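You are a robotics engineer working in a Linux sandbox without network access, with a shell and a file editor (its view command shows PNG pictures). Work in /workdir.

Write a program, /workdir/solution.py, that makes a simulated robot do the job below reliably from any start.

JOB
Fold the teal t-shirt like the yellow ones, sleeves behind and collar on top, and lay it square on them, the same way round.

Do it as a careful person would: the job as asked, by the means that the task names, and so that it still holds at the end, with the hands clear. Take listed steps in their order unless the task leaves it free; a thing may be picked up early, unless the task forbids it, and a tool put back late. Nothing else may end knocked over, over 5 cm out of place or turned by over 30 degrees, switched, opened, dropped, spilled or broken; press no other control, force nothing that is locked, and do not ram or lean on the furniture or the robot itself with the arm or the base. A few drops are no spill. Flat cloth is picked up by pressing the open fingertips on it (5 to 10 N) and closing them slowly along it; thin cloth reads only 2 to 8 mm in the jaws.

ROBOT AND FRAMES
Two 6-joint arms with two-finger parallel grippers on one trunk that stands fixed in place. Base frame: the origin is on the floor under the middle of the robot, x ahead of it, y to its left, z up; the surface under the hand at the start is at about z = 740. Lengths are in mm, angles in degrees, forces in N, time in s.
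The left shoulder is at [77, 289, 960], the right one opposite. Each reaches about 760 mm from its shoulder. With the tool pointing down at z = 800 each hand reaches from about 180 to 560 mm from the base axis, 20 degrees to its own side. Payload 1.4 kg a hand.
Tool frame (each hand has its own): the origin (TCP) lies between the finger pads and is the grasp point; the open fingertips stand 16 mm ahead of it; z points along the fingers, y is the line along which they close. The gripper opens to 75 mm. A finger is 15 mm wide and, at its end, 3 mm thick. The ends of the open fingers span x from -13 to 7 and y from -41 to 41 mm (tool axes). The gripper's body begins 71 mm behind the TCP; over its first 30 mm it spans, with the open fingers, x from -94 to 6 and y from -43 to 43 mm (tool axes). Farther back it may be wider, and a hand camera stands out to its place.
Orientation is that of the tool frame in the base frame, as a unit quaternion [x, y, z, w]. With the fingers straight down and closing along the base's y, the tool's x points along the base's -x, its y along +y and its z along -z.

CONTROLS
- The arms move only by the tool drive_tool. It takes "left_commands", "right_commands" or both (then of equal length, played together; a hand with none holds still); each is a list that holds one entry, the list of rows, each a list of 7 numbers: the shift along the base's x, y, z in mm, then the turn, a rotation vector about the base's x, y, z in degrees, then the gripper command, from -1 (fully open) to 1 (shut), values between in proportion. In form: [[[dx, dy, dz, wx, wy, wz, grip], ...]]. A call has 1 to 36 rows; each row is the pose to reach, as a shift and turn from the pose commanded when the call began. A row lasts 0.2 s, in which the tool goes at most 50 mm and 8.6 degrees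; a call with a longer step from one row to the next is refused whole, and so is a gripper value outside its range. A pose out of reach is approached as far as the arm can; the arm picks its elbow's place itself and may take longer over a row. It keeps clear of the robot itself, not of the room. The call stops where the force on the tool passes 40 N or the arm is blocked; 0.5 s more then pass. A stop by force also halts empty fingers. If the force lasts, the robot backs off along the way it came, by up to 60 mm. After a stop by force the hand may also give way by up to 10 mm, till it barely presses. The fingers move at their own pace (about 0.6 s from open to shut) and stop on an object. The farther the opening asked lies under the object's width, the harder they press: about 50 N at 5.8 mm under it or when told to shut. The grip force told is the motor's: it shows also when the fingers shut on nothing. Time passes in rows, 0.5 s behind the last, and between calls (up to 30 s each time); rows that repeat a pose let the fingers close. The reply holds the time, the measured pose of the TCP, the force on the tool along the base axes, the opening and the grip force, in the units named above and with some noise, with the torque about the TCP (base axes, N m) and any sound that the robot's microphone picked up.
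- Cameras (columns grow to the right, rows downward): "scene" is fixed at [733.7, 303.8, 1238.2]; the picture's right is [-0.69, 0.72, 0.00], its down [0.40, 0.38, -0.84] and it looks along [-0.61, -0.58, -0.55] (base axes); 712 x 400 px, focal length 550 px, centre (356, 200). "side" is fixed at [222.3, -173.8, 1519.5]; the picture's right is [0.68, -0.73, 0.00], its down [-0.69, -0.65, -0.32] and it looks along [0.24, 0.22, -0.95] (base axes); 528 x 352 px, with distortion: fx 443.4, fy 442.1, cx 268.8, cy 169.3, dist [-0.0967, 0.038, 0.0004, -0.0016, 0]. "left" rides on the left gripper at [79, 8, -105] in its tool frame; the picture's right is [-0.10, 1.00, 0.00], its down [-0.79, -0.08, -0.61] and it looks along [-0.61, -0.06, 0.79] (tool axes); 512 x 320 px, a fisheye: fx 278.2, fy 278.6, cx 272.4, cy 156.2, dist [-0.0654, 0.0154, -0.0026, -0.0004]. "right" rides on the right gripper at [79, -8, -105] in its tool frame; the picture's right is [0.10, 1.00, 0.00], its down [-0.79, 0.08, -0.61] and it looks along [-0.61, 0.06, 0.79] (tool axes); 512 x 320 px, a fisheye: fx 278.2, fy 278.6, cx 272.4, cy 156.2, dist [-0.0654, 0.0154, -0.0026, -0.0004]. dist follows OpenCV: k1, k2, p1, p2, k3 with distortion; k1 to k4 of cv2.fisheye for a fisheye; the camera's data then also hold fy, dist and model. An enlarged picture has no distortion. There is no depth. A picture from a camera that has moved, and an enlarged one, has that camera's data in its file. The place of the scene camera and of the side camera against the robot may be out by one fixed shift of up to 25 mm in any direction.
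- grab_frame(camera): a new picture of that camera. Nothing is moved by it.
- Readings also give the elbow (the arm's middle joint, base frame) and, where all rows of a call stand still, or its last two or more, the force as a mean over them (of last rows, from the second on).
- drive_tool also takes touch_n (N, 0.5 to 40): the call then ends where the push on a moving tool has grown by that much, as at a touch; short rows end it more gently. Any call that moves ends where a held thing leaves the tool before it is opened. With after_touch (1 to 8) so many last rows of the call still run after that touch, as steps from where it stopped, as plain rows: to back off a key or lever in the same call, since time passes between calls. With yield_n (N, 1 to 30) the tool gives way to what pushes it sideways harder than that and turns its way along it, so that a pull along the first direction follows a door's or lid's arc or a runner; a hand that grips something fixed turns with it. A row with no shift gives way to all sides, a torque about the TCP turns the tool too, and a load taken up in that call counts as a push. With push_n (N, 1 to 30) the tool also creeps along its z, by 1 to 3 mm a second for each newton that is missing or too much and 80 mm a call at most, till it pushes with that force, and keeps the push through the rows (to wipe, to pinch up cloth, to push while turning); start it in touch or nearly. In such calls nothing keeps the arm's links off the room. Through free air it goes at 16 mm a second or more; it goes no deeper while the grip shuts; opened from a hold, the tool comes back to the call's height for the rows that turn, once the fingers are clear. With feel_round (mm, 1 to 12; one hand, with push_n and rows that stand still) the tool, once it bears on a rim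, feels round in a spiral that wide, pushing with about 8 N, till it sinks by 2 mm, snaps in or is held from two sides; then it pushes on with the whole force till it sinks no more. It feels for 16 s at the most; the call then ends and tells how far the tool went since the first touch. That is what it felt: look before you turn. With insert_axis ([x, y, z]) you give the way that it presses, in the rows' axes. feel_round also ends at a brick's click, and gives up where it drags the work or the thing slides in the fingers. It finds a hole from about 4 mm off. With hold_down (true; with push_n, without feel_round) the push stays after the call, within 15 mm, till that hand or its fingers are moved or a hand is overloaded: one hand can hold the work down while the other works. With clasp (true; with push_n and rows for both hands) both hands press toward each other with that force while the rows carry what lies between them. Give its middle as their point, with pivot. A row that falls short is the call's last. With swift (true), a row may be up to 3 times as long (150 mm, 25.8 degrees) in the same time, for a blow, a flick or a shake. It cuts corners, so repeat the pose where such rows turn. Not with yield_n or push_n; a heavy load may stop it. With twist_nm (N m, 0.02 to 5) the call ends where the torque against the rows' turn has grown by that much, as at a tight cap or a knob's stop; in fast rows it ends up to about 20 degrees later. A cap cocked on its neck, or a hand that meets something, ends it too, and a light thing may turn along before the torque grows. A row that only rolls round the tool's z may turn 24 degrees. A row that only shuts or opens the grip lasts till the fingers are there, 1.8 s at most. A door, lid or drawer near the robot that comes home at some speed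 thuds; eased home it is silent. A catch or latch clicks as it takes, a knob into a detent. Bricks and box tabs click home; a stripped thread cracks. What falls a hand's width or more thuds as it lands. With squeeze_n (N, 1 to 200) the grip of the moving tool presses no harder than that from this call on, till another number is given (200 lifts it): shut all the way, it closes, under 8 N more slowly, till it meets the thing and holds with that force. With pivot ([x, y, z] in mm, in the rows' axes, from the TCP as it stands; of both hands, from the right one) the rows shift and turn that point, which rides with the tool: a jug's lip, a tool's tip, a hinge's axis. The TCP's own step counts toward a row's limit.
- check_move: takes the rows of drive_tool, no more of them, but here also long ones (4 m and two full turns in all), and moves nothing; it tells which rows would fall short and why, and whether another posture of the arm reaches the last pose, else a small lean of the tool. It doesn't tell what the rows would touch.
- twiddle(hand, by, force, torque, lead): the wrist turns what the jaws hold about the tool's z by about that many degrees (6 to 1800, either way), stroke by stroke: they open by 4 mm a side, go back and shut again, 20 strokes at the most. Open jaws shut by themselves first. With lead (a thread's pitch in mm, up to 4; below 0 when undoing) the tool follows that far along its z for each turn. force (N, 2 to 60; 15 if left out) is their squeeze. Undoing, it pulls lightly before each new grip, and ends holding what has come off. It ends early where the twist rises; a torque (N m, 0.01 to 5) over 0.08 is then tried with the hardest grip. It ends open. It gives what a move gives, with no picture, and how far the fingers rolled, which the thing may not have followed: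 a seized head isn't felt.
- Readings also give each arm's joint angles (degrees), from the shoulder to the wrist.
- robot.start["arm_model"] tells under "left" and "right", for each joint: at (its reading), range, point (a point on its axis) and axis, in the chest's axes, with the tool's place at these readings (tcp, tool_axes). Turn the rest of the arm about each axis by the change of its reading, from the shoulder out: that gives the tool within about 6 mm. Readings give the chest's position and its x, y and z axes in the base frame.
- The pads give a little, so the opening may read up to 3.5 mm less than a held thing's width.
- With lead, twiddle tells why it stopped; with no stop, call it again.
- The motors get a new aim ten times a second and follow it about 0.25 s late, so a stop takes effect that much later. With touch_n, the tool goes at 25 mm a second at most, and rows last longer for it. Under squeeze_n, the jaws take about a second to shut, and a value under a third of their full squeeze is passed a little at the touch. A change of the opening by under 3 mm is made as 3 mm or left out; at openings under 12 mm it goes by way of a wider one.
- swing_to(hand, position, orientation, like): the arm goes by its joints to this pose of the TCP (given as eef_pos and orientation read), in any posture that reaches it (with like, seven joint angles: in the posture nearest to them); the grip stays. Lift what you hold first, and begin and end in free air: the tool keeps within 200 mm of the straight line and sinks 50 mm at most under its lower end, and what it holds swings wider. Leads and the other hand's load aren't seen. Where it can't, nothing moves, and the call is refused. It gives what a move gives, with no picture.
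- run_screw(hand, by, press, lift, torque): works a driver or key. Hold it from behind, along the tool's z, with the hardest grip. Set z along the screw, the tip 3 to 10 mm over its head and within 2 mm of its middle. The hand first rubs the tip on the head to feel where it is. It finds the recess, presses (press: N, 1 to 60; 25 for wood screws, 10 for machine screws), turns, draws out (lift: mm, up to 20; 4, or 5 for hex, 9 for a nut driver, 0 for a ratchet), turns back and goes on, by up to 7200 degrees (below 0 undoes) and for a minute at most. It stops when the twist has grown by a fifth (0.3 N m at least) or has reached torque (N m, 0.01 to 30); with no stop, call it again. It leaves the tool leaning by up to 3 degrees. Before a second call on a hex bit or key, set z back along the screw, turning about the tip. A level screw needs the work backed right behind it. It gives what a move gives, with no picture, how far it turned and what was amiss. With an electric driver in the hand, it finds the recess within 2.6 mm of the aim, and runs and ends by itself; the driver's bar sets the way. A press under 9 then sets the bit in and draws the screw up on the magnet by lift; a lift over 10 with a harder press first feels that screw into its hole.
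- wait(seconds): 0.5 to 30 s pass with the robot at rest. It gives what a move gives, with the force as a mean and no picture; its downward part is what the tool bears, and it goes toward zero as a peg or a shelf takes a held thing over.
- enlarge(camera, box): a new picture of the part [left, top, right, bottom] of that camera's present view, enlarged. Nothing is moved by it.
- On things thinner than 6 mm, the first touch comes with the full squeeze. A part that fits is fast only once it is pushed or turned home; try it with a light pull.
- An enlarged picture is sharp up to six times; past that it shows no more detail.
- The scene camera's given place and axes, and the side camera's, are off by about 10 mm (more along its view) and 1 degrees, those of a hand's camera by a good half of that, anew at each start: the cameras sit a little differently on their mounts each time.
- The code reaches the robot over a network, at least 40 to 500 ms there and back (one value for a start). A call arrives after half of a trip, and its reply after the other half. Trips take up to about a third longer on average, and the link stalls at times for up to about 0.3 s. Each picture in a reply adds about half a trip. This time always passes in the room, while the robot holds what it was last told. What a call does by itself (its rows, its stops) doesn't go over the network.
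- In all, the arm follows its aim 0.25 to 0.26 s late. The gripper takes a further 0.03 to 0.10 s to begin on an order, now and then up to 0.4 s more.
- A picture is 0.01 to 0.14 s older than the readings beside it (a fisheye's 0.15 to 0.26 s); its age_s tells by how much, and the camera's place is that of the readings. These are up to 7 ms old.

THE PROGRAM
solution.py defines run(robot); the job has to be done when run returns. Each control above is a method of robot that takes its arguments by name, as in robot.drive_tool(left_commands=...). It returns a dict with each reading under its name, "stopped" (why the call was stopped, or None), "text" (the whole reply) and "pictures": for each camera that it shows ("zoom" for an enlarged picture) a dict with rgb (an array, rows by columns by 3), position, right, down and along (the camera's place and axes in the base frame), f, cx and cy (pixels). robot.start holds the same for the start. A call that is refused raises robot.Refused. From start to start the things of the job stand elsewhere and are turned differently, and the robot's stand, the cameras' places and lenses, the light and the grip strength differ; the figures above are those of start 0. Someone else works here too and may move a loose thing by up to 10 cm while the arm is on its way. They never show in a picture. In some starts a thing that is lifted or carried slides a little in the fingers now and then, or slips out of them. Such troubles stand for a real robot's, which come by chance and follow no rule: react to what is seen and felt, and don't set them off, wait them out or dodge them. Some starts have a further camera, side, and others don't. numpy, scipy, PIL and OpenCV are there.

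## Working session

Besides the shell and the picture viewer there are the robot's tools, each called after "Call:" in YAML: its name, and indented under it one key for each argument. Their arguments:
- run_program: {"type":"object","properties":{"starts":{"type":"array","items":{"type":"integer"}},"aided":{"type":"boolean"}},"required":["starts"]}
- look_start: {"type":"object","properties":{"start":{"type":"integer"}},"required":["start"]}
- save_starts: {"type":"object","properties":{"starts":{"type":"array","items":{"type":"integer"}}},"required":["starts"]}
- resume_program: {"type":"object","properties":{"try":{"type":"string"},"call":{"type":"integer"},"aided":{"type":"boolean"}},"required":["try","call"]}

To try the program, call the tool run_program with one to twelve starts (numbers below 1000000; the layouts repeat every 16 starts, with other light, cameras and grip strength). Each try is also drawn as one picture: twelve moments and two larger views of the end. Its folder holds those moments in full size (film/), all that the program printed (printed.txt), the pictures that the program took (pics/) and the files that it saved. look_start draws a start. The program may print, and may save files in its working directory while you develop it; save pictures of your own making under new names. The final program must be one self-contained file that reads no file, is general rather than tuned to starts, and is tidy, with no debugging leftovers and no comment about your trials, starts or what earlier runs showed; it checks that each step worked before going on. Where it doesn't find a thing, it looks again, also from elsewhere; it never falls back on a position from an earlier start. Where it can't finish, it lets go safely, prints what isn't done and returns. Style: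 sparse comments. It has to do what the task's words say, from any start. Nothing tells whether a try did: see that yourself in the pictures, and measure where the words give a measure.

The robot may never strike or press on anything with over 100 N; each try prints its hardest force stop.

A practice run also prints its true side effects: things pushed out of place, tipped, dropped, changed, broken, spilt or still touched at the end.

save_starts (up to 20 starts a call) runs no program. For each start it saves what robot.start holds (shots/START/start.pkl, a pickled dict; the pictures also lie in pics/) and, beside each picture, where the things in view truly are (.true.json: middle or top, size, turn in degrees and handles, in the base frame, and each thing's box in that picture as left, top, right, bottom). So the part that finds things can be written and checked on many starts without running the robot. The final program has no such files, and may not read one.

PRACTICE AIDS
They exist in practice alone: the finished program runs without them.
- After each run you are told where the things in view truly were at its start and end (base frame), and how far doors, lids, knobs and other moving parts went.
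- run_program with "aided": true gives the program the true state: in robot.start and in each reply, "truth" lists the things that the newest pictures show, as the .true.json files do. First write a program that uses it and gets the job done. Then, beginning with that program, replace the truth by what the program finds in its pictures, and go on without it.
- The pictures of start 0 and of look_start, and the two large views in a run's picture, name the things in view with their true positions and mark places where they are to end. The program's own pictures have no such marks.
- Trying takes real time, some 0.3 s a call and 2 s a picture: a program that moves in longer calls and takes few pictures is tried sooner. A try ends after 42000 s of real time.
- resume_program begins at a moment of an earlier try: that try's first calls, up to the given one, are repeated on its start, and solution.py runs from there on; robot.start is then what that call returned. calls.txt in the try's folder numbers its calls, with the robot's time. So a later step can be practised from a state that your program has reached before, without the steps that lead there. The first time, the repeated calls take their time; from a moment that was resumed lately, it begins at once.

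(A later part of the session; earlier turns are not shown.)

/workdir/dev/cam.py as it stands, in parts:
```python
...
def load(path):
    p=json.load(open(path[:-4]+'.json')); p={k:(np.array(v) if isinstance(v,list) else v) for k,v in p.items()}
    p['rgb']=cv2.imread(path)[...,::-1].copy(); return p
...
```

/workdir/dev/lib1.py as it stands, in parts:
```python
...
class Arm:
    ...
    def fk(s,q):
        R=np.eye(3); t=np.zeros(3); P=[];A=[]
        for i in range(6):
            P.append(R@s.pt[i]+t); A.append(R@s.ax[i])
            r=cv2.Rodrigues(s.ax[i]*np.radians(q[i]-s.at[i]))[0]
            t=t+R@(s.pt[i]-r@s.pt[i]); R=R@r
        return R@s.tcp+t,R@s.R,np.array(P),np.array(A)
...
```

```bash
cd /workdir/dev; cat > cal3.py <<'EOF'
from vis import *
import pickle,sys
from lib1 import TIP,Arm
np.set_printoptions(suppress=True,linewidth=200)
D=pickle.load(open('/tmp/cal.pkl','rb'))
rv=lambda v:cv2.Rodrigues(np.radians(v))[0]
def grav(arm,q):
    p,R,P,A=arm.fk(q); pts=[((P[1]+P[2])/2,1.0,2),((P[2]+P[3])/2,1.0,3),(P[3],.5,4),(P[4],.4,5),(p-R[:,2]*120,.9,6)]
    return np.array([sum(m*np.cross(c-P[j],[0,0,-1])@A[j] for c,m,k in pts if k>j) for j in range(6)])/1000
def pred(arm,l,x):
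    p0,R0,_,_=arm.fk(l['q']); p,R,_,_=arm.fk(l['q']+x[:6]+np.r_[0,x[12:15],0,0]*l['g'])
    dR=R@R0.T; tip=l['tip']+(p+R@TIP-p0-R0@TIP)+x[15:18]
    Rt=dR@l['R']; cam=tip+dR@l['lever']+Rt@x[9:12]; E=Rt@rv(x[6:9])@l['R'].T
    return np.r_[np.degrees(cv2.Rodrigues(E)[0].ravel()),cam-E@l['lever']-l['tip']],tip-l['tip']
X=[]
for (s,cam),(m,L,T) in D.items():
    arm=Arm(m,np.array([0,0,960.])); L=[l for l in L if l['tip'][2]>760 and l['n']>90 and l['med']<.65]
    for l in L:
        l['g']=grav(arm,l['q']); C=np.linalg.inv(l['H']/12+1e-6*np.eye(6))+np.diag([.1,.1,.1,.5,.5,.5])**2; l['W']=np.linalg.cholesky(np.linalg.inv(C)).T
    line=f'{s} {cam[0]} n={len(L)}'
    for name,sg,sb in(('off',1e-3,1e-3),('grav',3,1e-3),('base',3,10)):
        pr=np.r_[[5]*6,[.6]*3,[6]*3,[sg]*3,[sb]*3]
        f=lambda y:np.r_[np.concatenate([l['W']@(pred(arm,l,y*pr)[0]-l['e']) for l in L]),y]
        r=least_squares(f,np.zeros(18),loss='soft_l1',max_nfev=8); x=r.x*pr
        line+=f' {name}:{np.sqrt(np.mean(r.fun[:-18]**2)):.2f}'
        if name=='off': x0=x
        if name=='grav': x1=x
    tips=np.array([pred(arm,l,x1)[1] for l in L])
    print(line,'dq',x0[:6].round(1),'mount',x0[6:12].round(1),'| g',x1[12:15].round(1),'base',x[15:].round(),'tip err',tips.mean(0).round(),tips.std(0).round(),flush=True); X.append(x0)
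print(np.mean(X,0).round(2),np.std(X,0).round(2))
EOF
time python3 cal3.py
```

```text
0 l n=21 off:4.64 grav:6.95 base:6.73 dq [ 0.6 -2.5  1.4 -3.5  0.  -0.6] mount [ 0.1  0.1  0.1  3.9 -2.4  0.2] | g [-0.2 -0.1  0. ] base [-1.  0. -1.] tip err [ 9. -8.  9.] [2. 1. 3.]
0 r n=22 off:2.01 grav:2.18 base:2.13 dq [ 1.  -0.6 -0.2 -1.1  3.   5.5] mount [ 0.3 -0.1  0.1  0.3 -0.8 -0.4] | g [ 0.2 -0.1  0.1] base [-2.  2. -0.] tip err [6. 2. 4.] [2. 2. 2.]
2 l n=17 off:2.76 grav:3.47 base:1.93 dq [-0.6 -0.3  0.  -0.9 -1.2  4.6] mount [ 0.   0.1  0.   2.2 -4.1  0.5] | g [ 0.4 -0.3 -0.1] base [-2. -1.  1.] tip err [ 1. -3.  1.] [2. 2. 1.]
2 r n=18 off:1.93 grav:2.09 base:1.97 dq [ 0.   1.3 -1.1  1.   0.8 -0.4] mount [-0.6  0.5  0.  -0.2 -2.2  5.8] | g [-0.7  0.1 -0.1] base [ 4.  0. -2.] tip err [ 2. -2. -6.] [1. 0. 1.]
3 l n=20 off:2.09 grav:1.74 base:1.47 dq [-1.5  1.9 -1.6  1.8 -2.3  1.3] mount [ 0.2 -0.1 -0.1 -2.4  3.2 -0.2] | g [-1.3 -1.4  3.4] base [8. 1. 1.] tip err [-1.  1. -4.] [2. 2. 2.]
3 r n=18 off:2.24 grav:1.84 base:1.33 dq [-0.2  1.6 -1.9  1.8  0.1  0.5] mount [-0.3 -0.5 -0.1  0.6  4.5 -2.6] | g [-1.2 -0.   2.8] base [9. 5. 3.] tip err [ 1. -1. -0.] [0. 0. 1.]
4 l n=21 off:3.55 grav:2.74 base:1.83 dq [-0.9  3.2 -3.1  3.5  0.2 -1.7] mount [-0.2 -0.4 -0.1  8.5  5.5 -9.7] | g [-2.3  1.3  8.3] base [17.  3.  3.] tip err [ 1.  9. -4.] [1. 2. 3.]
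4 r n=18 off:2.09 grav:1.75 base:1.41 dq [-0.7  0.1 -1.6  2.3  0.6  2.2] mount [ 0.   0.1  0.  -0.4 -0.6 -1.1] | g [-0.1 -0.2  0.2] base [ 5. -0.  3.] tip err [ 2. -4.  5.] [2. 1. 1.]
5 l n=21 off:41.92 grav:41.86 base:41.98 dq [ 0.8  1.3 -1.3  0.8  2.3 -0.3] mount [ 0.1 -0.1  0.1 -3.5 -3.3  0. ] | g [-0.   0.1  0.1] base [ 4. -1.  0.] tip err [ 2.  2. -2.] [1. 1. 2.]
5 r n=21 off:1.48 grav:1.41 base:1.49 dq [-0.4 -0.6  0.6 -1.2 -1.1 -0.1] mount [ 0.3  0.1  0.1  4.3 -4.7 11.4] | g [ 0.5 -0.6 -0.9] base [-1. -3. -6.] tip err [2. 2. 1.] [1. 1. 1.]
6 l n=20 off:2.94 grav:2.21 base:2.27 dq [-0.8  2.1 -3.   3.5 -0.4  0.4] mount [ 0.1  0.  -0.1 -6.6  6.   2.3] | g [-1.8 -1.1  8. ] base [10. -1.  1.] tip err [ 0.  4. -1.] [1. 1. 2.]
6 r n=17 off:2.58 grav:3.11 base:1.61 dq [ 0.5  0.5 -1.8  2.   2.5  1.6] mount [ 0.1  0.1  0.1 -1.  -2.5 -0.6] | g [-0.  -0.2 -0. ] base [4. 2. 2.] tip err [ 2. -6.  4.] [1. 1. 1.]
7 l n=18 off:32.44 grav:32.43 base:32.57 dq [-2.  -0.9 -0.   0.9 -0.1  3.9] mount [ 0.1  0.   0.   1.6 -3.8 -1.5] | g [-0.5 -0.3  0.1] base [ 1. -0.  2.] tip err [-1.  9.  4.] [3. 3. 2.]
7 r n=16 off:41.88 grav:42.01 base:41.53 dq [ 0.5 -0.9  1.6 -2.9  1.6  3.6] mount [-0.  -0.6  0.  -6.6  1.5  1.5] | g [ 0.1 -0.2  0.1] base [-1. -3. -2.] tip err [ 6.  2. -2.] [1. 2. 1.]
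10 l n=22 off:2.57 grav:2.56 base:2.01 dq [-0.   1.4 -2.1  1.8  0.5 -2.7] mount [-0.  -0.1  0.   1.4  1.4 -1.9] | g [-0.1 -0.4  0.3] base [ 6. -2.  2.] tip err [4. 2. 1.] [1. 1. 1.]
10 r n=17 off:9.33 grav:9.40 base:7.66 dq [-2.2 -0.1  1.6  5.3 -0.8 -1.9] mount [-0.   0.  -0.   1.2 -1.  -1.3] | g [-0.5  0.3  0.1] base [ 6. -1.  3.] tip err [-21. -26.  -4.] [4. 3. 6.]
11 l n=20 off:23.31 grav:23.47 base:23.53 dq [ 0.6 -0.4  0.3 -1.3  1.3  0.7] mount [ 0.4 -0.8  0.   5.1 -2.  -9.7] | g [ 0.4 -0.1  0.6] base [-2.  1.  2.] tip err [ 3. -1.  8.] [1. 1. 2.]
11 r n=20 off:1.55 grav:1.43 base:1.30 dq [-0.6  1.  -1.7  1.3 -1.4 -1.8] mount [ 0.7  0.2  0.  -1.3 -2.4 10.4] | g [-0.5  0.2  2.6] base [6. 3. 2.] tip err [2. 1. 2.] [1. 1. 1.]
13 l n=22 off:2.45 grav:2.42 base:1.51 dq [ 0.4  0.8 -1.5  1.8  2.1 -3.2] mount [-0.1  0.1  0.   3.3  2.1 -1.2] | g [ 0.1 -0.5  0.1] base [ 8. -6.  5.] tip err [2. 5. 2.] [2. 2. 2.]
13 r n=18 off:1.90 grav:1.91 base:1.80 dq [-0.1 -0.9 -0.6  0.1 -0.   0.4] mount [-0.1 -0.2 -0.  -3.9  1.3 -2.3] | g [ 0.1 -0.5  0.1] base [-1.  0.  4.] tip err [4. 2. 7.] [1. 1. 1.]
14 l n=22 off:3.41 grav:2.87 base:2.31 dq [-0.4 -1.2  0.7 -2.5 -1.1  1.4] mount [ 0.1 -0.   0.1 -0.6 -3.3  0.6] | g [-0.1 -0.3 -0. ] base [-4.  0. -1.] tip err [ 6. -5.  3.] [1. 1. 3.]
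14 r n=19 off:1.89 grav:1.92 base:1.80 dq [ 0.7 -1.2  0.5 -1.2  0.9 -3.7] mount [ 0.3  0.4 -0.1  4.4  0.6 -5.1] | g [ 0.2 -0.6  0. ] base [-4.  3.  5.] tip err [5. 1. 5.] [2. 2. 1.]
15 l n=20 off:4.25 grav:4.24 base:2.95 dq [ 0.   1.3 -2.1  3.2  2.4 -3.2] mount [-0.2  0.   0.   2.   2.2 -2. ] | g [-0.3 -0.4  0.2] base [ 9. -2.  3.] tip err [-0.  9.  2.] [2. 1. 3.]
15 r n=18 off:2.23 grav:2.19 base:2.10 dq [ 0.5 -1.3 -0.3 -0.1  1.7 -0.4] mount [ 0.1 -0.1  0.   1.3 -1.2 -2.1] | g [-0.3 -0.8  0. ] base [-2. -0.  2.] tip err [ 5. -1.  9.] [2. 1. 2.]
[-0.19  0.24 -0.72  0.68  0.49  0.26  0.05 -0.05  0.01  0.57 -0.24 -0.37 -0.   -0.    0.    0.    0.    0.  ] [0.84 1.34 1.35 2.15 1.39 2.43 0.25 0.29 0.06 3.51 3.   4.67 0.   0.   0.   0.   0.   0.  ]
real	0m35.386s
user	0m35.505s
sys	0m0.044s
```

```bash
cd /workdir; ls; ls dev runs; wc -l dev/*.py; cat dev/lib1.py
```

```text
dev
pics
runs
shots
solution.py
start0
dev:
cal.py
cal2.py
cal3.py
cam.py
col.py
dry.py
e1.py
e2.py
e3.py
e4.py
e5.py
e6.py
kin.py
lib0.py
lib1.py
mont.py
tops.py
vis.py

runs:
002_start1
003_start1
005_start1
005_start177
005_start33
005_start49
005_start81
006_start1
006_start161
006_start17
006_start177
006_start33
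006_start49
006_start65
006_start81
007_start1
007_start113
007_start129
007_start145
007_start161
007_start17
007_start177
007_start33
007_start49
007_start65
007_start81
007_start97
008_start1
008_start113
008_start129
008_start145
008_start161
008_start17
008_start177
008_start33
008_start49
008_start65
008_start81
008_start97
009_start0
009_start10
009_start11
009_start13
009_start14
009_start15
009_start2
009_start3
009_start4
009_start5
009_start6
009_start7
   24 dev/cal.py
   39 dev/cal2.py
   30 dev/cal3.py
   28 dev/cam.py
   19 dev/col.py
   49 dev/dry.py
   18 dev/e1.py
   72 dev/e2.py
   86 dev/e3.py
  141 dev/e4.py
  119 dev/e5.py
   28 dev/e6.py
   44 dev/kin.py
   38 dev/lib0.py
   96 dev/lib1.py
    7 dev/mont.py
    8 dev/tops.py
   75 dev/vis.py
  921 total
import numpy as np, cv2, time, json
from scipy.spatial.transform import Rotation as Rot
DOWN=Rot.from_matrix(np.diag([-1.,1,-1]))
HS=('left','right'); TIP=np.array([0,0,16.]); TZ=740.
def rx(a): return Rot.from_euler('x',a,degrees=True)
def ry(a): return Rot.from_euler('y',a,degrees=True)
def rz(a): return Rot.from_euler('z',a,degrees=True)
def ori(yaw=0,tilt=0,roll=0): return rz(yaw)*ry(-tilt)*DOWN*rz(roll)
def gcmd(w): return float(np.clip(1-w/37.5,-1,1))
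class Arm:
    def __init__(s, m, chest):
        keep=[0,1,3,4,5,6]
        s.at=np.array(m['at'])[keep]; s.rng=np.array(m['range'])[keep]+[3,-3]; s.rng[2,0]=20
        s.pt=np.array(m['point'])[keep]+chest; s.ax=np.array(m['axis'])[keep]
        s.ax/=np.linalg.norm(s.ax,axis=1)[:,None]
        s.tcp=np.array(m['tcp'])+chest; s.R=Rot.from_matrix(np.array(m['tool_axes']).T).as_matrix()
    def fk(s,q):
        R=np.eye(3); t=np.zeros(3); P=[];A=[]
        for i in range(6):
            P.append(R@s.pt[i]+t); A.append(R@s.ax[i])
            r=cv2.Rodrigues(s.ax[i]*np.radians(q[i]-s.at[i]))[0]
            t=t+R@(s.pt[i]-r@s.pt[i]); R=R@r
        return R@s.tcp+t,R@s.R,np.array(P),np.array(A)
    def ik(s,p,R,q=None,it=40):
        q=s.at.copy() if q is None else q.copy(); R=R.as_matrix()
        for _ in range(it):
            pp,RR,P,A=s.fk(q)
            e=np.r_[p-pp,200*cv2.Rodrigues(R@RR.T)[0].ravel()]
            if np.linalg.norm(e)<0.2: break
            J=np.vstack([np.cross(A,pp-P).T,200*A.T])
            d=np.degrees(np.linalg.solve(J.T@J+100*np.eye(6),J.T@e))
            d*=min(1,20/np.abs(d).max())
            q=np.clip(q+d,s.rng[:,0],s.rng[:,1])
        return q,np.linalg.norm(e)
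    def lean(s,tip,R):
        d=np.asarray(tip,float)-s.pt[0]; ax=np.array([d[1],-d[0],0]); ax/=np.linalg.norm(ax)
        for a in range(0,80,3):
            R2=Rot.from_rotvec(ax*a,degrees=True)*R
            if s.ik(tip-R2.apply(TIP),R2)[1]<1: return R2
        print('UNREACHABLE',tip); return R
class Bot:
    def __init__(s,robot,model=None):
        s.r=robot; s.st=robot.start; s.t0=time.time(); s.n=0
        s.grip={h:(gcmd(s.st[h+'_gripper_width']) if s.st[h+'_gripper_width']>15 else 1.) for h in HS}
        s.arm={h:Arm((model or s.st['arm_model'])[h],np.array([0,0,960.])) for h in HS}
        s.cmd={h:(s.pos(h),s.rot(h)) for h in HS}
    def pos(s,h): return np.array(s.st[h+'_eef_pos'])
    def rot(s,h): return Rot.from_quat(s.st[h+'_orientation'])
    def tip(s,h): return s.pos(h)+s.rot(h).apply(TIP)
    def ctip(s,h): return s.cmd[h][0]+s.cmd[h][1].apply(TIP)
    def log(s,tag):
        print(f"[{s.n}] {tag} t={s.st['t']} real={time.time()-s.t0:.0f} {s.st['stopped'] or ''}", *[f"\n     {h[0]} tip={s.tip(h).round().tolist()} err={(s.tip(h)-s.ctip(h)).round().tolist()} {(s.rot(h)*s.cmd[h][1].inv()).as_rotvec(degrees=True).round().tolist()} F={s.st[h+'_contact_force']} w={s.st[h+'_gripper_width']}" for h in HS],flush=True)
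    def play(s,seq,tag='',**kw):
        """seq: hand -> list of (tip, rot, grip)"""
        N=len(next(iter(seq.values())))
        for a in range(0,N,36):
            rows={}
            for h,v in seq.items():
                p0,R0=s.cmd[h]
                rows[h+'_commands']=[[[float(x) for x in (*(p-R.apply(TIP)-p0),*(R*R0.inv()).as_rotvec(degrees=True),g)] for p,R,g in v[a:a+36]]]
                p,R,g=v[a:a+36][-1]; s.cmd[h]=(p-R.apply(TIP),R); s.grip[h]=g
            s.st=s.r.drive_tool(**rows,**kw); s.n+=1; s.log(tag)
            if s.st['stopped']:
                for h in seq: s.cmd[h]=(s.pos(h),s.rot(h))
                return False
        return True
    def path(s,goals,step=30,tag='',lean=True,**kw):
        """goals: hand -> list of (tip, rot or None[, grip[, rows]])"""
        k=len(next(iter(goals.values()))); cur={h:(s.ctip(h),s.cmd[h][1],s.grip[h]) for h in goals}; seq={h:[] for h in goals}
        for i in range(k):
            nx={}; n=1
            for h in goals:
                g=goals[h][i]; p=np.array(g[0],float); R=cur[h][1] if g[1] is None else g[1]
                if lean and g[1] is not None: R=s.arm[h].lean(p,R)
                nx[h]=(p,R,g[2] if len(g)>2 and g[2] is not None else cur[h][2])
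                n=max(n,g[3] if len(g)>3 else 1,int(np.ceil(max(np.linalg.norm(p-cur[h][0])/step,np.degrees((R*cur[h][1].inv()).magnitude())/8.3))))
            for h in goals:
                d=(nx[h][1]*cur[h][1].inv()).as_rotvec()
                for j in range(1,n+1): seq[h].append((cur[h][0]+(nx[h][0]-cur[h][0])*j/n,Rot.from_rotvec(d*j/n)*cur[h][1],cur[h][2]+(nx[h][2]-cur[h][2])*j/n))
            cur=nx
        return s.play(seq,tag,**kw)
    def go(s,step=45,tag='go',**g): return s.path({h:[v] for h,v in g.items()},step,tag)
    def pinch(s,hands,force=7,wait=4,close=5):
        seq={h:[(s.ctip(h),s.cmd[h][1],g) for g in [s.grip[h]]*wait+list(np.linspace(s.grip[h],1,close+1)[1:])] for h in hands}
        s.play(seq,'pinch',push_n=force,insert_axis=[0,0,-1])
        for h in hands:
            p,R=s.cmd[h]; s.cmd[h]=(np.array([p[0],p[1],s.pos(h)[2]-10]),R)
    def shot(s,*cams):
        out=[]
        for c in cams:
            r=s.r.grab_frame(camera=c); s.n+=1; out.append(r['pictures'][c]); s.truth=r.get('truth',[])
        for t in s.truth:
            if 'teal' in t['name']: print('   truth',json.dumps({k:v for k,v in t.items() if k not in('box','name','corners')}).replace('.0','').replace(' ',''))
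        return out
def variant(robot):
    return {392:1,161:17,675:33,236:49,594:65,203:81,153:97,289:113,487:129,214:145,115:161,479:177}.get(round(float(robot.start['pictures']['scene']['position'][0])))
```

```bash
cd /workdir; cat dev/e5.py; cat dev/vis.py
```

```text
import sys
TPL={'hl':(0,166.5),'hr':(0,-166.5),'sr':(346,-252),'sl':(346,252),'neck':(434,0)}
def take(b,truth):
    for t in truth:
        if 'teal' in t['name']: b.teal=t
        if 'yellow' in t['name']: b.pile[int(t['centre'][2]>760)]=(np.array(t['centre'][:2]),t['yaw']+90)
def snap(b,*cams):
    for c in cams:
        r=b.r.grab_frame(camera=c); b.n+=1
        if not b.dry: take(b,r.get('truth',[]))
    if not b.dry: print(f'   [{b.n}] truth',json.dumps({k:v for k,v in b.teal.items() if k not in('box','name','corners')}).replace('.0','').replace(' ',''),'pile',[(p.tolist(),a) for p,a in b.pile],flush=True)
def pts(b):
    t=b.teal; c=np.array(t['own_corners'])[:,:2]; return dict(hl=c[0],hr=c[1],sr=c[2],sl=c[3],neck=np.array(t['neck'][:2]))
def mk(o,a): return (lambda u,v,z=0:np.r_[o,TZ]+rz(a).apply([u,v,z])),a
def frame(b,keys,exp):
    if b.dry: return mk(np.array(exp[:2]),exp[2])
    P=pts(b); A=np.array([complex(*TPL[k]) for k in keys]); B=np.array([complex(*P[k]) for k in keys])
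    r=((B-B.mean())*np.conj(A-A.mean())).sum(); r/=abs(r); o=B.mean()-r*A.mean()
    return mk(np.array([o.real,o.imag]),np.degrees(np.angle(r)))
def strip(b,exp):
    if b.dry: return mk(np.array(exp[:2]),exp[2])
    P=pts(b); d=P['neck']-(P['hl']+P['hr'])/2; d/=np.linalg.norm(d)
    return mk(P['neck']-434*d,np.degrees(np.arctan2(d[1],d[0])))
def release(b,hs=HS,w=25,up=100,back=40):
    Z=lambda k:b.cmd[k][1].apply([0,0,1])
    b.path({k:[(b.ctip(k)-2*Z(k),None,gcmd(w),1),(b.ctip(k)-5*Z(k),None,None,2),(b.ctip(k)-back*Z(k),None),(b.ctip(k)-back*Z(k)+[0,0,up-back],b.cmd[k][1])] for k in hs},45,'release')
def look(b,c,z=970):
    b.go(right=([c[0]-20,c[1]-110,z],ori(80,8),-1),left=([c[0]-20,c[1]+140,z],ori(-80,8),-1)); snap(b,'scene','left','right')
def pinch(b,P,R,op,depth=12,shift=(0,0,0),n=5,top=3):
    b.path({k:[(P[k]+[0,0,50+top],R[k],gcmd(op)),(P[k]+[0,0,9+top],R[k],None,2),(P[k]+[0,0,top-depth],None,None,3)] for k in P},45,'press')
    b.path({k:[(b.ctip(k)+shift,None,1.,n),(b.ctip(k)+shift,None,1.,1)] for k in P},45,'pinch')
def turn(b):
    C=np.array([472,-15,TZ]); C2=np.array([465,20,TZ])
    D={'left':np.array([110,115,0]),'right':np.array([-120,-115,0])}
    R=lambda k,a:ori(-35+a,22*max(0,1-a/45)) if k=='left' else ori(-35+a,25*max(0,a/45-1))
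    b.path({k:[(C+D[k]+[0,0,50],R(k,0),-1),(C+D[k]+[0,0,6],R(k,0),None,2)] for k in HS},45,'approach')
    b.path({k:[(C+D[k]+[0,0,-8],None,None,2)]+[(C+(C2-C)*a/94+rz(a).apply(D[k])+[0,0,-8],R(k,a)) for a in np.linspace(0,94,13)[1:]]+[(C2+rz(94).apply(D[k])+[0,0,-8],None),(C2+rz(94).apply(D[k])+[0,0,80],R(k,94))] for k in HS},30,'turn')
    snap(b,'left')
def nearfold(b,op,u0,u1,lean,W0,W1):
    F,a=frame(b,list(TPL),(470,-214,90)); P={'left':F(u1,W1),'right':F(u0,W0)}; R={'left':ori(a-180),'right':ori(a)}
    pinch(b,P,R,op,shift=(0,0,-1))
    Q=lambda k,x,z:np.array([x-(W1-92 if k=='left' else W0-92),20+(u1-229+3 if k=='left' else u0-229-3),TZ+z]); R={'left':ry(-lean)*ori(-90),'right':ry(-lean)*ori(90)}
    b.path({k:[(P[k]+[15,0,35],None),(Q(k,450,170),R[k]),(Q(k,420,125),None),(Q(k,365,70),None),(Q(k,322,27),None),(Q(k,295,12),None)] for k in HS},25,'fold')
    release(b); snap(b,'left')
def farfold(b,op,u0,u1,H,lean,extra,W0,W1):
    F,a=frame(b,['hr','sr','neck'],(375,-210,90)); U={'left':u1,'right':u0}; W={'left':W1,'right':W0}; R={'left':ori(a-180),'right':ori(a)}
    s=op/2; pinch(b,{k:F(U[k],-W[k]) for k in HS},R,op,shift=F(0,s)-F(0,0))
    Q=lambda k,d,z:F(U[k]+(3 if k=='left' else -3),-W[k]+op/2+d,z)
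    L=lambda k,f:Rot.from_rotvec((F(1,0)-F(0,0))*lean*f,degrees=True)*R[k]
    b.path({k:[(Q(k,8,30),None),(Q(k,50,80),None),(Q(k,H-35,H),R[k]),(Q(k,H-70,H-30),None),(Q(k,35,70),L(k,.7)),(Q(k,-3-extra/2,27),L(k,1)),(Q(k,-12-extra,12),None)] for k in HS},23,'fold')
    release(b); look(b,(400,10))
def turnback(b,C2,late=0):
    F,a=strip(b,(378,-209,90)); C=F(229,0); C2=np.r_[C2,TZ]; a2=-3
    D={'left':np.array([110,20,0]),'right':np.array([-150,-20,0])}
    R=lambda k,t:ori(t-30,30*max(0,1-t/60)) if k=='left' else ori(t)
    A=lambda f:a+(a2-a)*f
    S=lambda k,f,z:(C+(C2-C)*[f,f**(3 if late else 1),0]+rz(A(f)).apply(D[k])+[0,0,z],R(k,A(f)))
    b.path({k:[(*S(k,0,50),-1),(*S(k,0,10),None,2)] for k in HS},45,'approach')
    b.path({k:[(*S(k,0,-4),None,2)]+[S(k,f,-4) for f in np.linspace(0,1,13)[1:]]+[S(k,1,-4),S(k,1,80)] for k in HS},30,'turn')
    look(b,C2)
    return strip(b,(C2[0]-229,C2[1],0))
SG={'left':-1,'right':1}
def pair(c,z,a,l,V): return {k:(np.r_[c[:2],TZ+z]+rz(a).apply([0,-SG[k]*V,0]),rz(a)*ry(-l)*ori(90*SG[k],25)) for k in HS}
def pairs(b,L,step,tag):
    L=[pair(*x) for x in L]; b.path({k:[x[k] for x in L] for k in HS},step,tag)
def tentgrab(b,c,a,V,op,top=6,depth=12):
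    p=pair(c,0,a,0,V); pinch(b,{k:p[k][0] for k in HS},{k:p[k][1] for k in HS},op,depth,shift=rz(a).apply([3,0,0]),top=top,n=6)
def pushpile(b,C1,a1,side):
    C0,a0=b.pile[0]; d=rz(-(a0+a1)/2).apply(np.r_[C1-C0,0]); off=-95*d[0]/abs(d[1])
    def S(f,gap,z):
        a=a0+(a1-a0)*f; return (np.r_[C0+(C1-C0)*f,z]+rz(a).apply([off,side*(101+gap),0]),ori(a+90*side,-12))
    b.path({'right':[((b.ctip('right')+S(0,25,900)[0])/2,ori(0),-1),S(0,25,880),S(0,25,790),(*S(0,25,750),None,2)],'left':[([330,300,950],ori(-60,10))]*4},45,'down')
    b.path({'right':[S(f,0,750) for f in np.linspace(0,1,6)]+[S(1,0,750),S(1,15,750),S(1,30,790),S(1,30,880)]},20,'push'); snap(b,'scene','right')
    if b.dry: b.pile=[(C1,a1),(C1-[10,3],a1)]
    b.go(right=(b.ctip('right')+[0,0,20],ori(0)))
def tent1(b,F,a,U,H,V,op):
    tentgrab(b,F(U,0),a,V,op); V*=1.05; s=min(H-20,165)
    T=lambda u,z,l:(F(U+u,0),z,a,l,V)
    pairs(b,[T(10,30,0),T(s*.55,H*.65,25),T(s,H+10,42)],24,'lift'); snap(b,'scene','left')
    pairs(b,[T(s-35,H-5,40),T(s*.4,H*.62,35),T(15,H*.3,30),T(-5,20,20)],22,'lay')
    release(b,w=30); return F(U-20,0)
def lay(b,c0,a0,H,V,lean,pre=()):
    G,a=mk(*b.pile[1]); u0=rz(-a).apply(np.r_[c0[:2],TZ]-G(0,0))[0]
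    pairs(b,list(pre)+[(G(min(u0-20,100),0),H,a,lean,V),(G(20,0),H,a,lean,V)],20,'drag'); snap(b,'scene','left')
    pairs(b,[(G(-45,0),62+(H-62)*.6,a,30,V),(G(-85,0),75,a,28,V),(G(-100,0),62,a,25,V)],20,'lay')
    release(b,w=35); look(b,G(20,0),1000); snap(b,'side')
def run(robot):
    b=Bot(robot); K=variant(robot); b.dry=type(robot).__name__=='Fake'; b.pile=[(np.array([433,-386.]),-3),(np.array([423,-389.]),0)]; take(b,robot.start['truth'])
    home=b.pile[0]
    if not b.dry: sys.stdout=open('log.txt','w')
    mode,U,H,V,op,H2,W={1:('A',210,150,62,65,0,0),17:('A',210,180,62,65,0,0),33:('F',210,265,62,65,0,0),
      49:('T',200,135,62,65,130,0),65:('T',200,195,62,65,90,0),81:('E',205,205,62,65,90,0),
      97:('T',180,180,62,65,100,0),113:('E',200,195,70,65,90,1),129:('T',185,185,70,50,90,1),145:('E',205,220,62,50,110,1),
      161:('T',160,160,66,50,110,1),177:('E',205,175,66,75,90,0)}[K]
    W=[(92,92,96,96),(86,94,90,98)][W]
    turn(b); nearfold(b,48,30,402,30,*W[:2]); farfold(b,48,30,402,170,8,10,*W[2:])
    if mode in 'AF':
        F,a=turnback(b,(455,130),1); pushpile(b,np.array([365,-125.]),0,-1)
        tentgrab(b,F(U,0),a,V,op); V*=1.05; G,g=mk(*b.pile[1])
        if mode=='A':
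            pairs(b,[(F(U+10,0),30,a,0,V),(F(U+80,0),H*.65,a,25,V),(F(U+155,0),H+10,a,42,V),(G(240,0),H+10,g,45,V)],24,'slide'); snap(b,'scene','left','right')
            lay(b,G(240,0),g,H+5,V,35)
        else:
            pairs(b,[(F(U+10,0),30,a,0,V),(F(U+50,0),150,a,25,V),(F(U+90,0),H+20,a,42,V),(G(150,0),H+20,g,45,V)],35,'slide'); snap(b,'scene','left')
            pairs(b,[(G(110,0),H-5,g,40,V),(G(60,0),215,g,35,V),(G(-10,0),160,g,30,V),(G(-70,0),100,g,28,V),(G(-100,0),62,g,25,V)],22,'lay')
            release(b,w=35); look(b,G(20,0),1000); snap(b,'side')
    else:
        F,a=turnback(b,(520,-40)); E=tent1(b,F,a,U,H,V,op); look(b,E+[70,0,0])
        pushpile(b,np.array([E[0]-115-(50 if mode=='E' else 25),E[1]-5]),0,-1); d=rz(a).apply([1,0,0])
        if mode=='T':
            c=E+d*(235-U); tentgrab(b,c,a,V,65,top=10,depth=14); V*=1.05
            lay(b,c,a,H2,V,30,[(c+d*3,40,a,10,V),(c-d*5,H2,a,25,V)])
        else:
            L=[pair(E+d*u,z,a,35,V) for u,z in((5,100),(-5,40),(0,16),(35,16))]
            b.path({k:[(*L[0][k],gcmd(60)),L[1][k],(*L[2][k],None,2),(*L[3][k],None,4)] for k in HS},45,'edge')
            b.path({k:[(b.ctip(k)+[2,0,-8],None,1.,5),(b.ctip(k)+[2,0,-8],None,1.,1)] for k in HS},45,'pinch'); snap(b,'left'); V*=1.03
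            lay(b,E+d*35,a,H2,V,40,[(E+d*35,45,a,40,V),(E+d*25,H2,a,40,V)])
    pushpile(b,home[0],home[1],1)
    b.go(right=([home[0][0]-20,home[0][1]+90,1000],ori(-60,5))); snap(b,'scene','side','right')
import cv2, numpy as np
from scipy.optimize import least_squares
from scipy.ndimage import map_coordinates
from scipy.spatial.transform import Rotation as Rot
TABLE = 740.0
HALF = np.array([(1, 166.5), (267, 167), (252, 206), (344, 261), (351, 256), (410, 153), (444, 67), (457, 55), (447, 42), (442, 22), (441, 0)], float)
SHIRT = np.vstack([HALF, HALF[-2::-1] * [1, -1]])

def rot2(deg):
    c, s = np.cos(np.radians(deg)), np.sin(np.radians(deg))
    return np.array([[c, -s], [s, c]])

class View:
    """A hand camera's picture, sorted into teal, yellow and table pixels."""
    def __init__(self, pic, tip):
        self.pic, self.tip = pic, np.array(tip, float)
        self.axes = np.array([pic['right'], pic['down'], pic['along']], float).T
        self.lever = np.array(pic['position'], float) - self.tip
        self.focal = np.array([pic['f'], pic['fy']])
        self.centre = np.array([pic['cx'], pic['cy']]) - 0.5
        self.angles = np.linspace(0, 1.3, 200)
        self.radii = self.angles * (1 + sum(k * self.angles ** (2 * i + 2) for i, k in enumerate(pic['dist'])))
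        r, g, b = cv2.split(cv2.GaussianBlur(np.asarray(pic['rgb'], np.float32), (0, 0), 0.9))
        self.blue = (b - r) / (r + g + b + 30)
        self.green = (2 * g - r - b) / (r + g + b + 30)
        coloured = self.green > 0.04
        tidy = lambda m: cv2.morphologyEx(m.astype(np.uint8), cv2.MORPH_OPEN, np.ones((3, 3))) > 0
        self.mask = {'teal': tidy(coloured & (self.blue > 0.055)), 'yellow': tidy(coloured & (self.blue < -0.14))}
        self.mask['table'] = tidy(coloured & (self.blue > -0.11) & (self.blue < 0.04))
        self.error = np.zeros(6)
    def pose(self, error=None):
        error = self.error if error is None else error
        turn = cv2.Rodrigues(np.radians(error[:3]))[0]
        return self.tip + error[3:] + turn @ self.lever, turn @ self.axes
    def rays(self, px):
        m = (px - self.centre) / self.focal
        r = np.linalg.norm(m, axis=1) + 1e-9
        t = np.interp(r, self.radii, self.angles)
        return np.c_[m * (np.sin(t) / r)[:, None], np.cos(t)]
    def pixels(self, points):
        at, axes = self.pose()
        d = (points - at) @ axes
        r = np.linalg.norm(d[..., :2], axis=-1) + 1e-9
        out = np.interp(np.arctan2(r, d[..., 2]), self.angles, self.radii, right=9)
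        return self.centre + self.focal * d[..., :2] * (out / r)[..., None]
    def ground(self, rays, z, error=None):
        at, axes = self.pose(error)
        d = rays @ axes.T
        return at[:2] + d[:, :2] * ((z - at[2]) / np.minimum(d[:, 2], -0.05))[:, None]
    def outline(self, colour, beside=('table',)):
        mask = self.mask[colour].astype(np.uint8)
        rings = [c[::2, 0] for c in cv2.findContours(mask, cv2.RETR_EXTERNAL, cv2.CHAIN_APPROX_NONE)[0] if cv2.contourArea(c) > 60]
        if not rings:
            return np.zeros((0, 2))
        px = np.vstack(rings)
        soft = cv2.GaussianBlur(mask.astype(np.float32), (0, 0), 2)
        n = -np.stack([cv2.Sobel(soft, -1, 1, 0), cv2.Sobel(soft, -1, 0, 1)], -1)[px[:, 1], px[:, 0]]
        n /= np.linalg.norm(n, axis=1, keepdims=True) + 1e-9
        steps = np.arange(-3.5, 4.6, 0.5)
        line = px[:, None] + n[:, None] * steps[:, None]
        read = lambda img, order: map_coordinates(img, [line[..., 1], line[..., 0]], order=order, cval=0)
        outside = np.any([self.mask[k] for k in beside], axis=0).astype(np.uint8)
        good = read(mask, 0)[:, 0] & read(outside, 0)[:, -2:].all(1) & (read(self.green, 1).min(1) > 0.035)
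        blue = read(self.blue, 1)
        share = np.clip((blue - blue[:, -1:]) / (blue[:, :1] - blue[:, -1:] + 1e-9), 0, 1)
        return (px + n * (steps[0] + 0.5 * (share.sum(1) - 0.5))[:, None])[good > 0]

def distance(points, polygon):
    a, b = polygon, np.roll(polygon, -1, axis=0)
    ab, ap = b - a, points[:, None] - a
    t = np.clip((ap * ab).sum(2) / ((ab * ab).sum(1) + 1e-9), 0, 1)
    d = np.linalg.norm(ap - t[..., None] * ab, axis=2).min(1)
    across = (a[:, 1] > points[:, 1:]) != (b[:, 1] > points[:, 1:])
    inside = (across & (ap[..., 0] < ab[:, 0] * ap[..., 1] / (ab[:, 1] + 1e-9))).sum(1) % 2
    return np.where(inside, -d, d)
```

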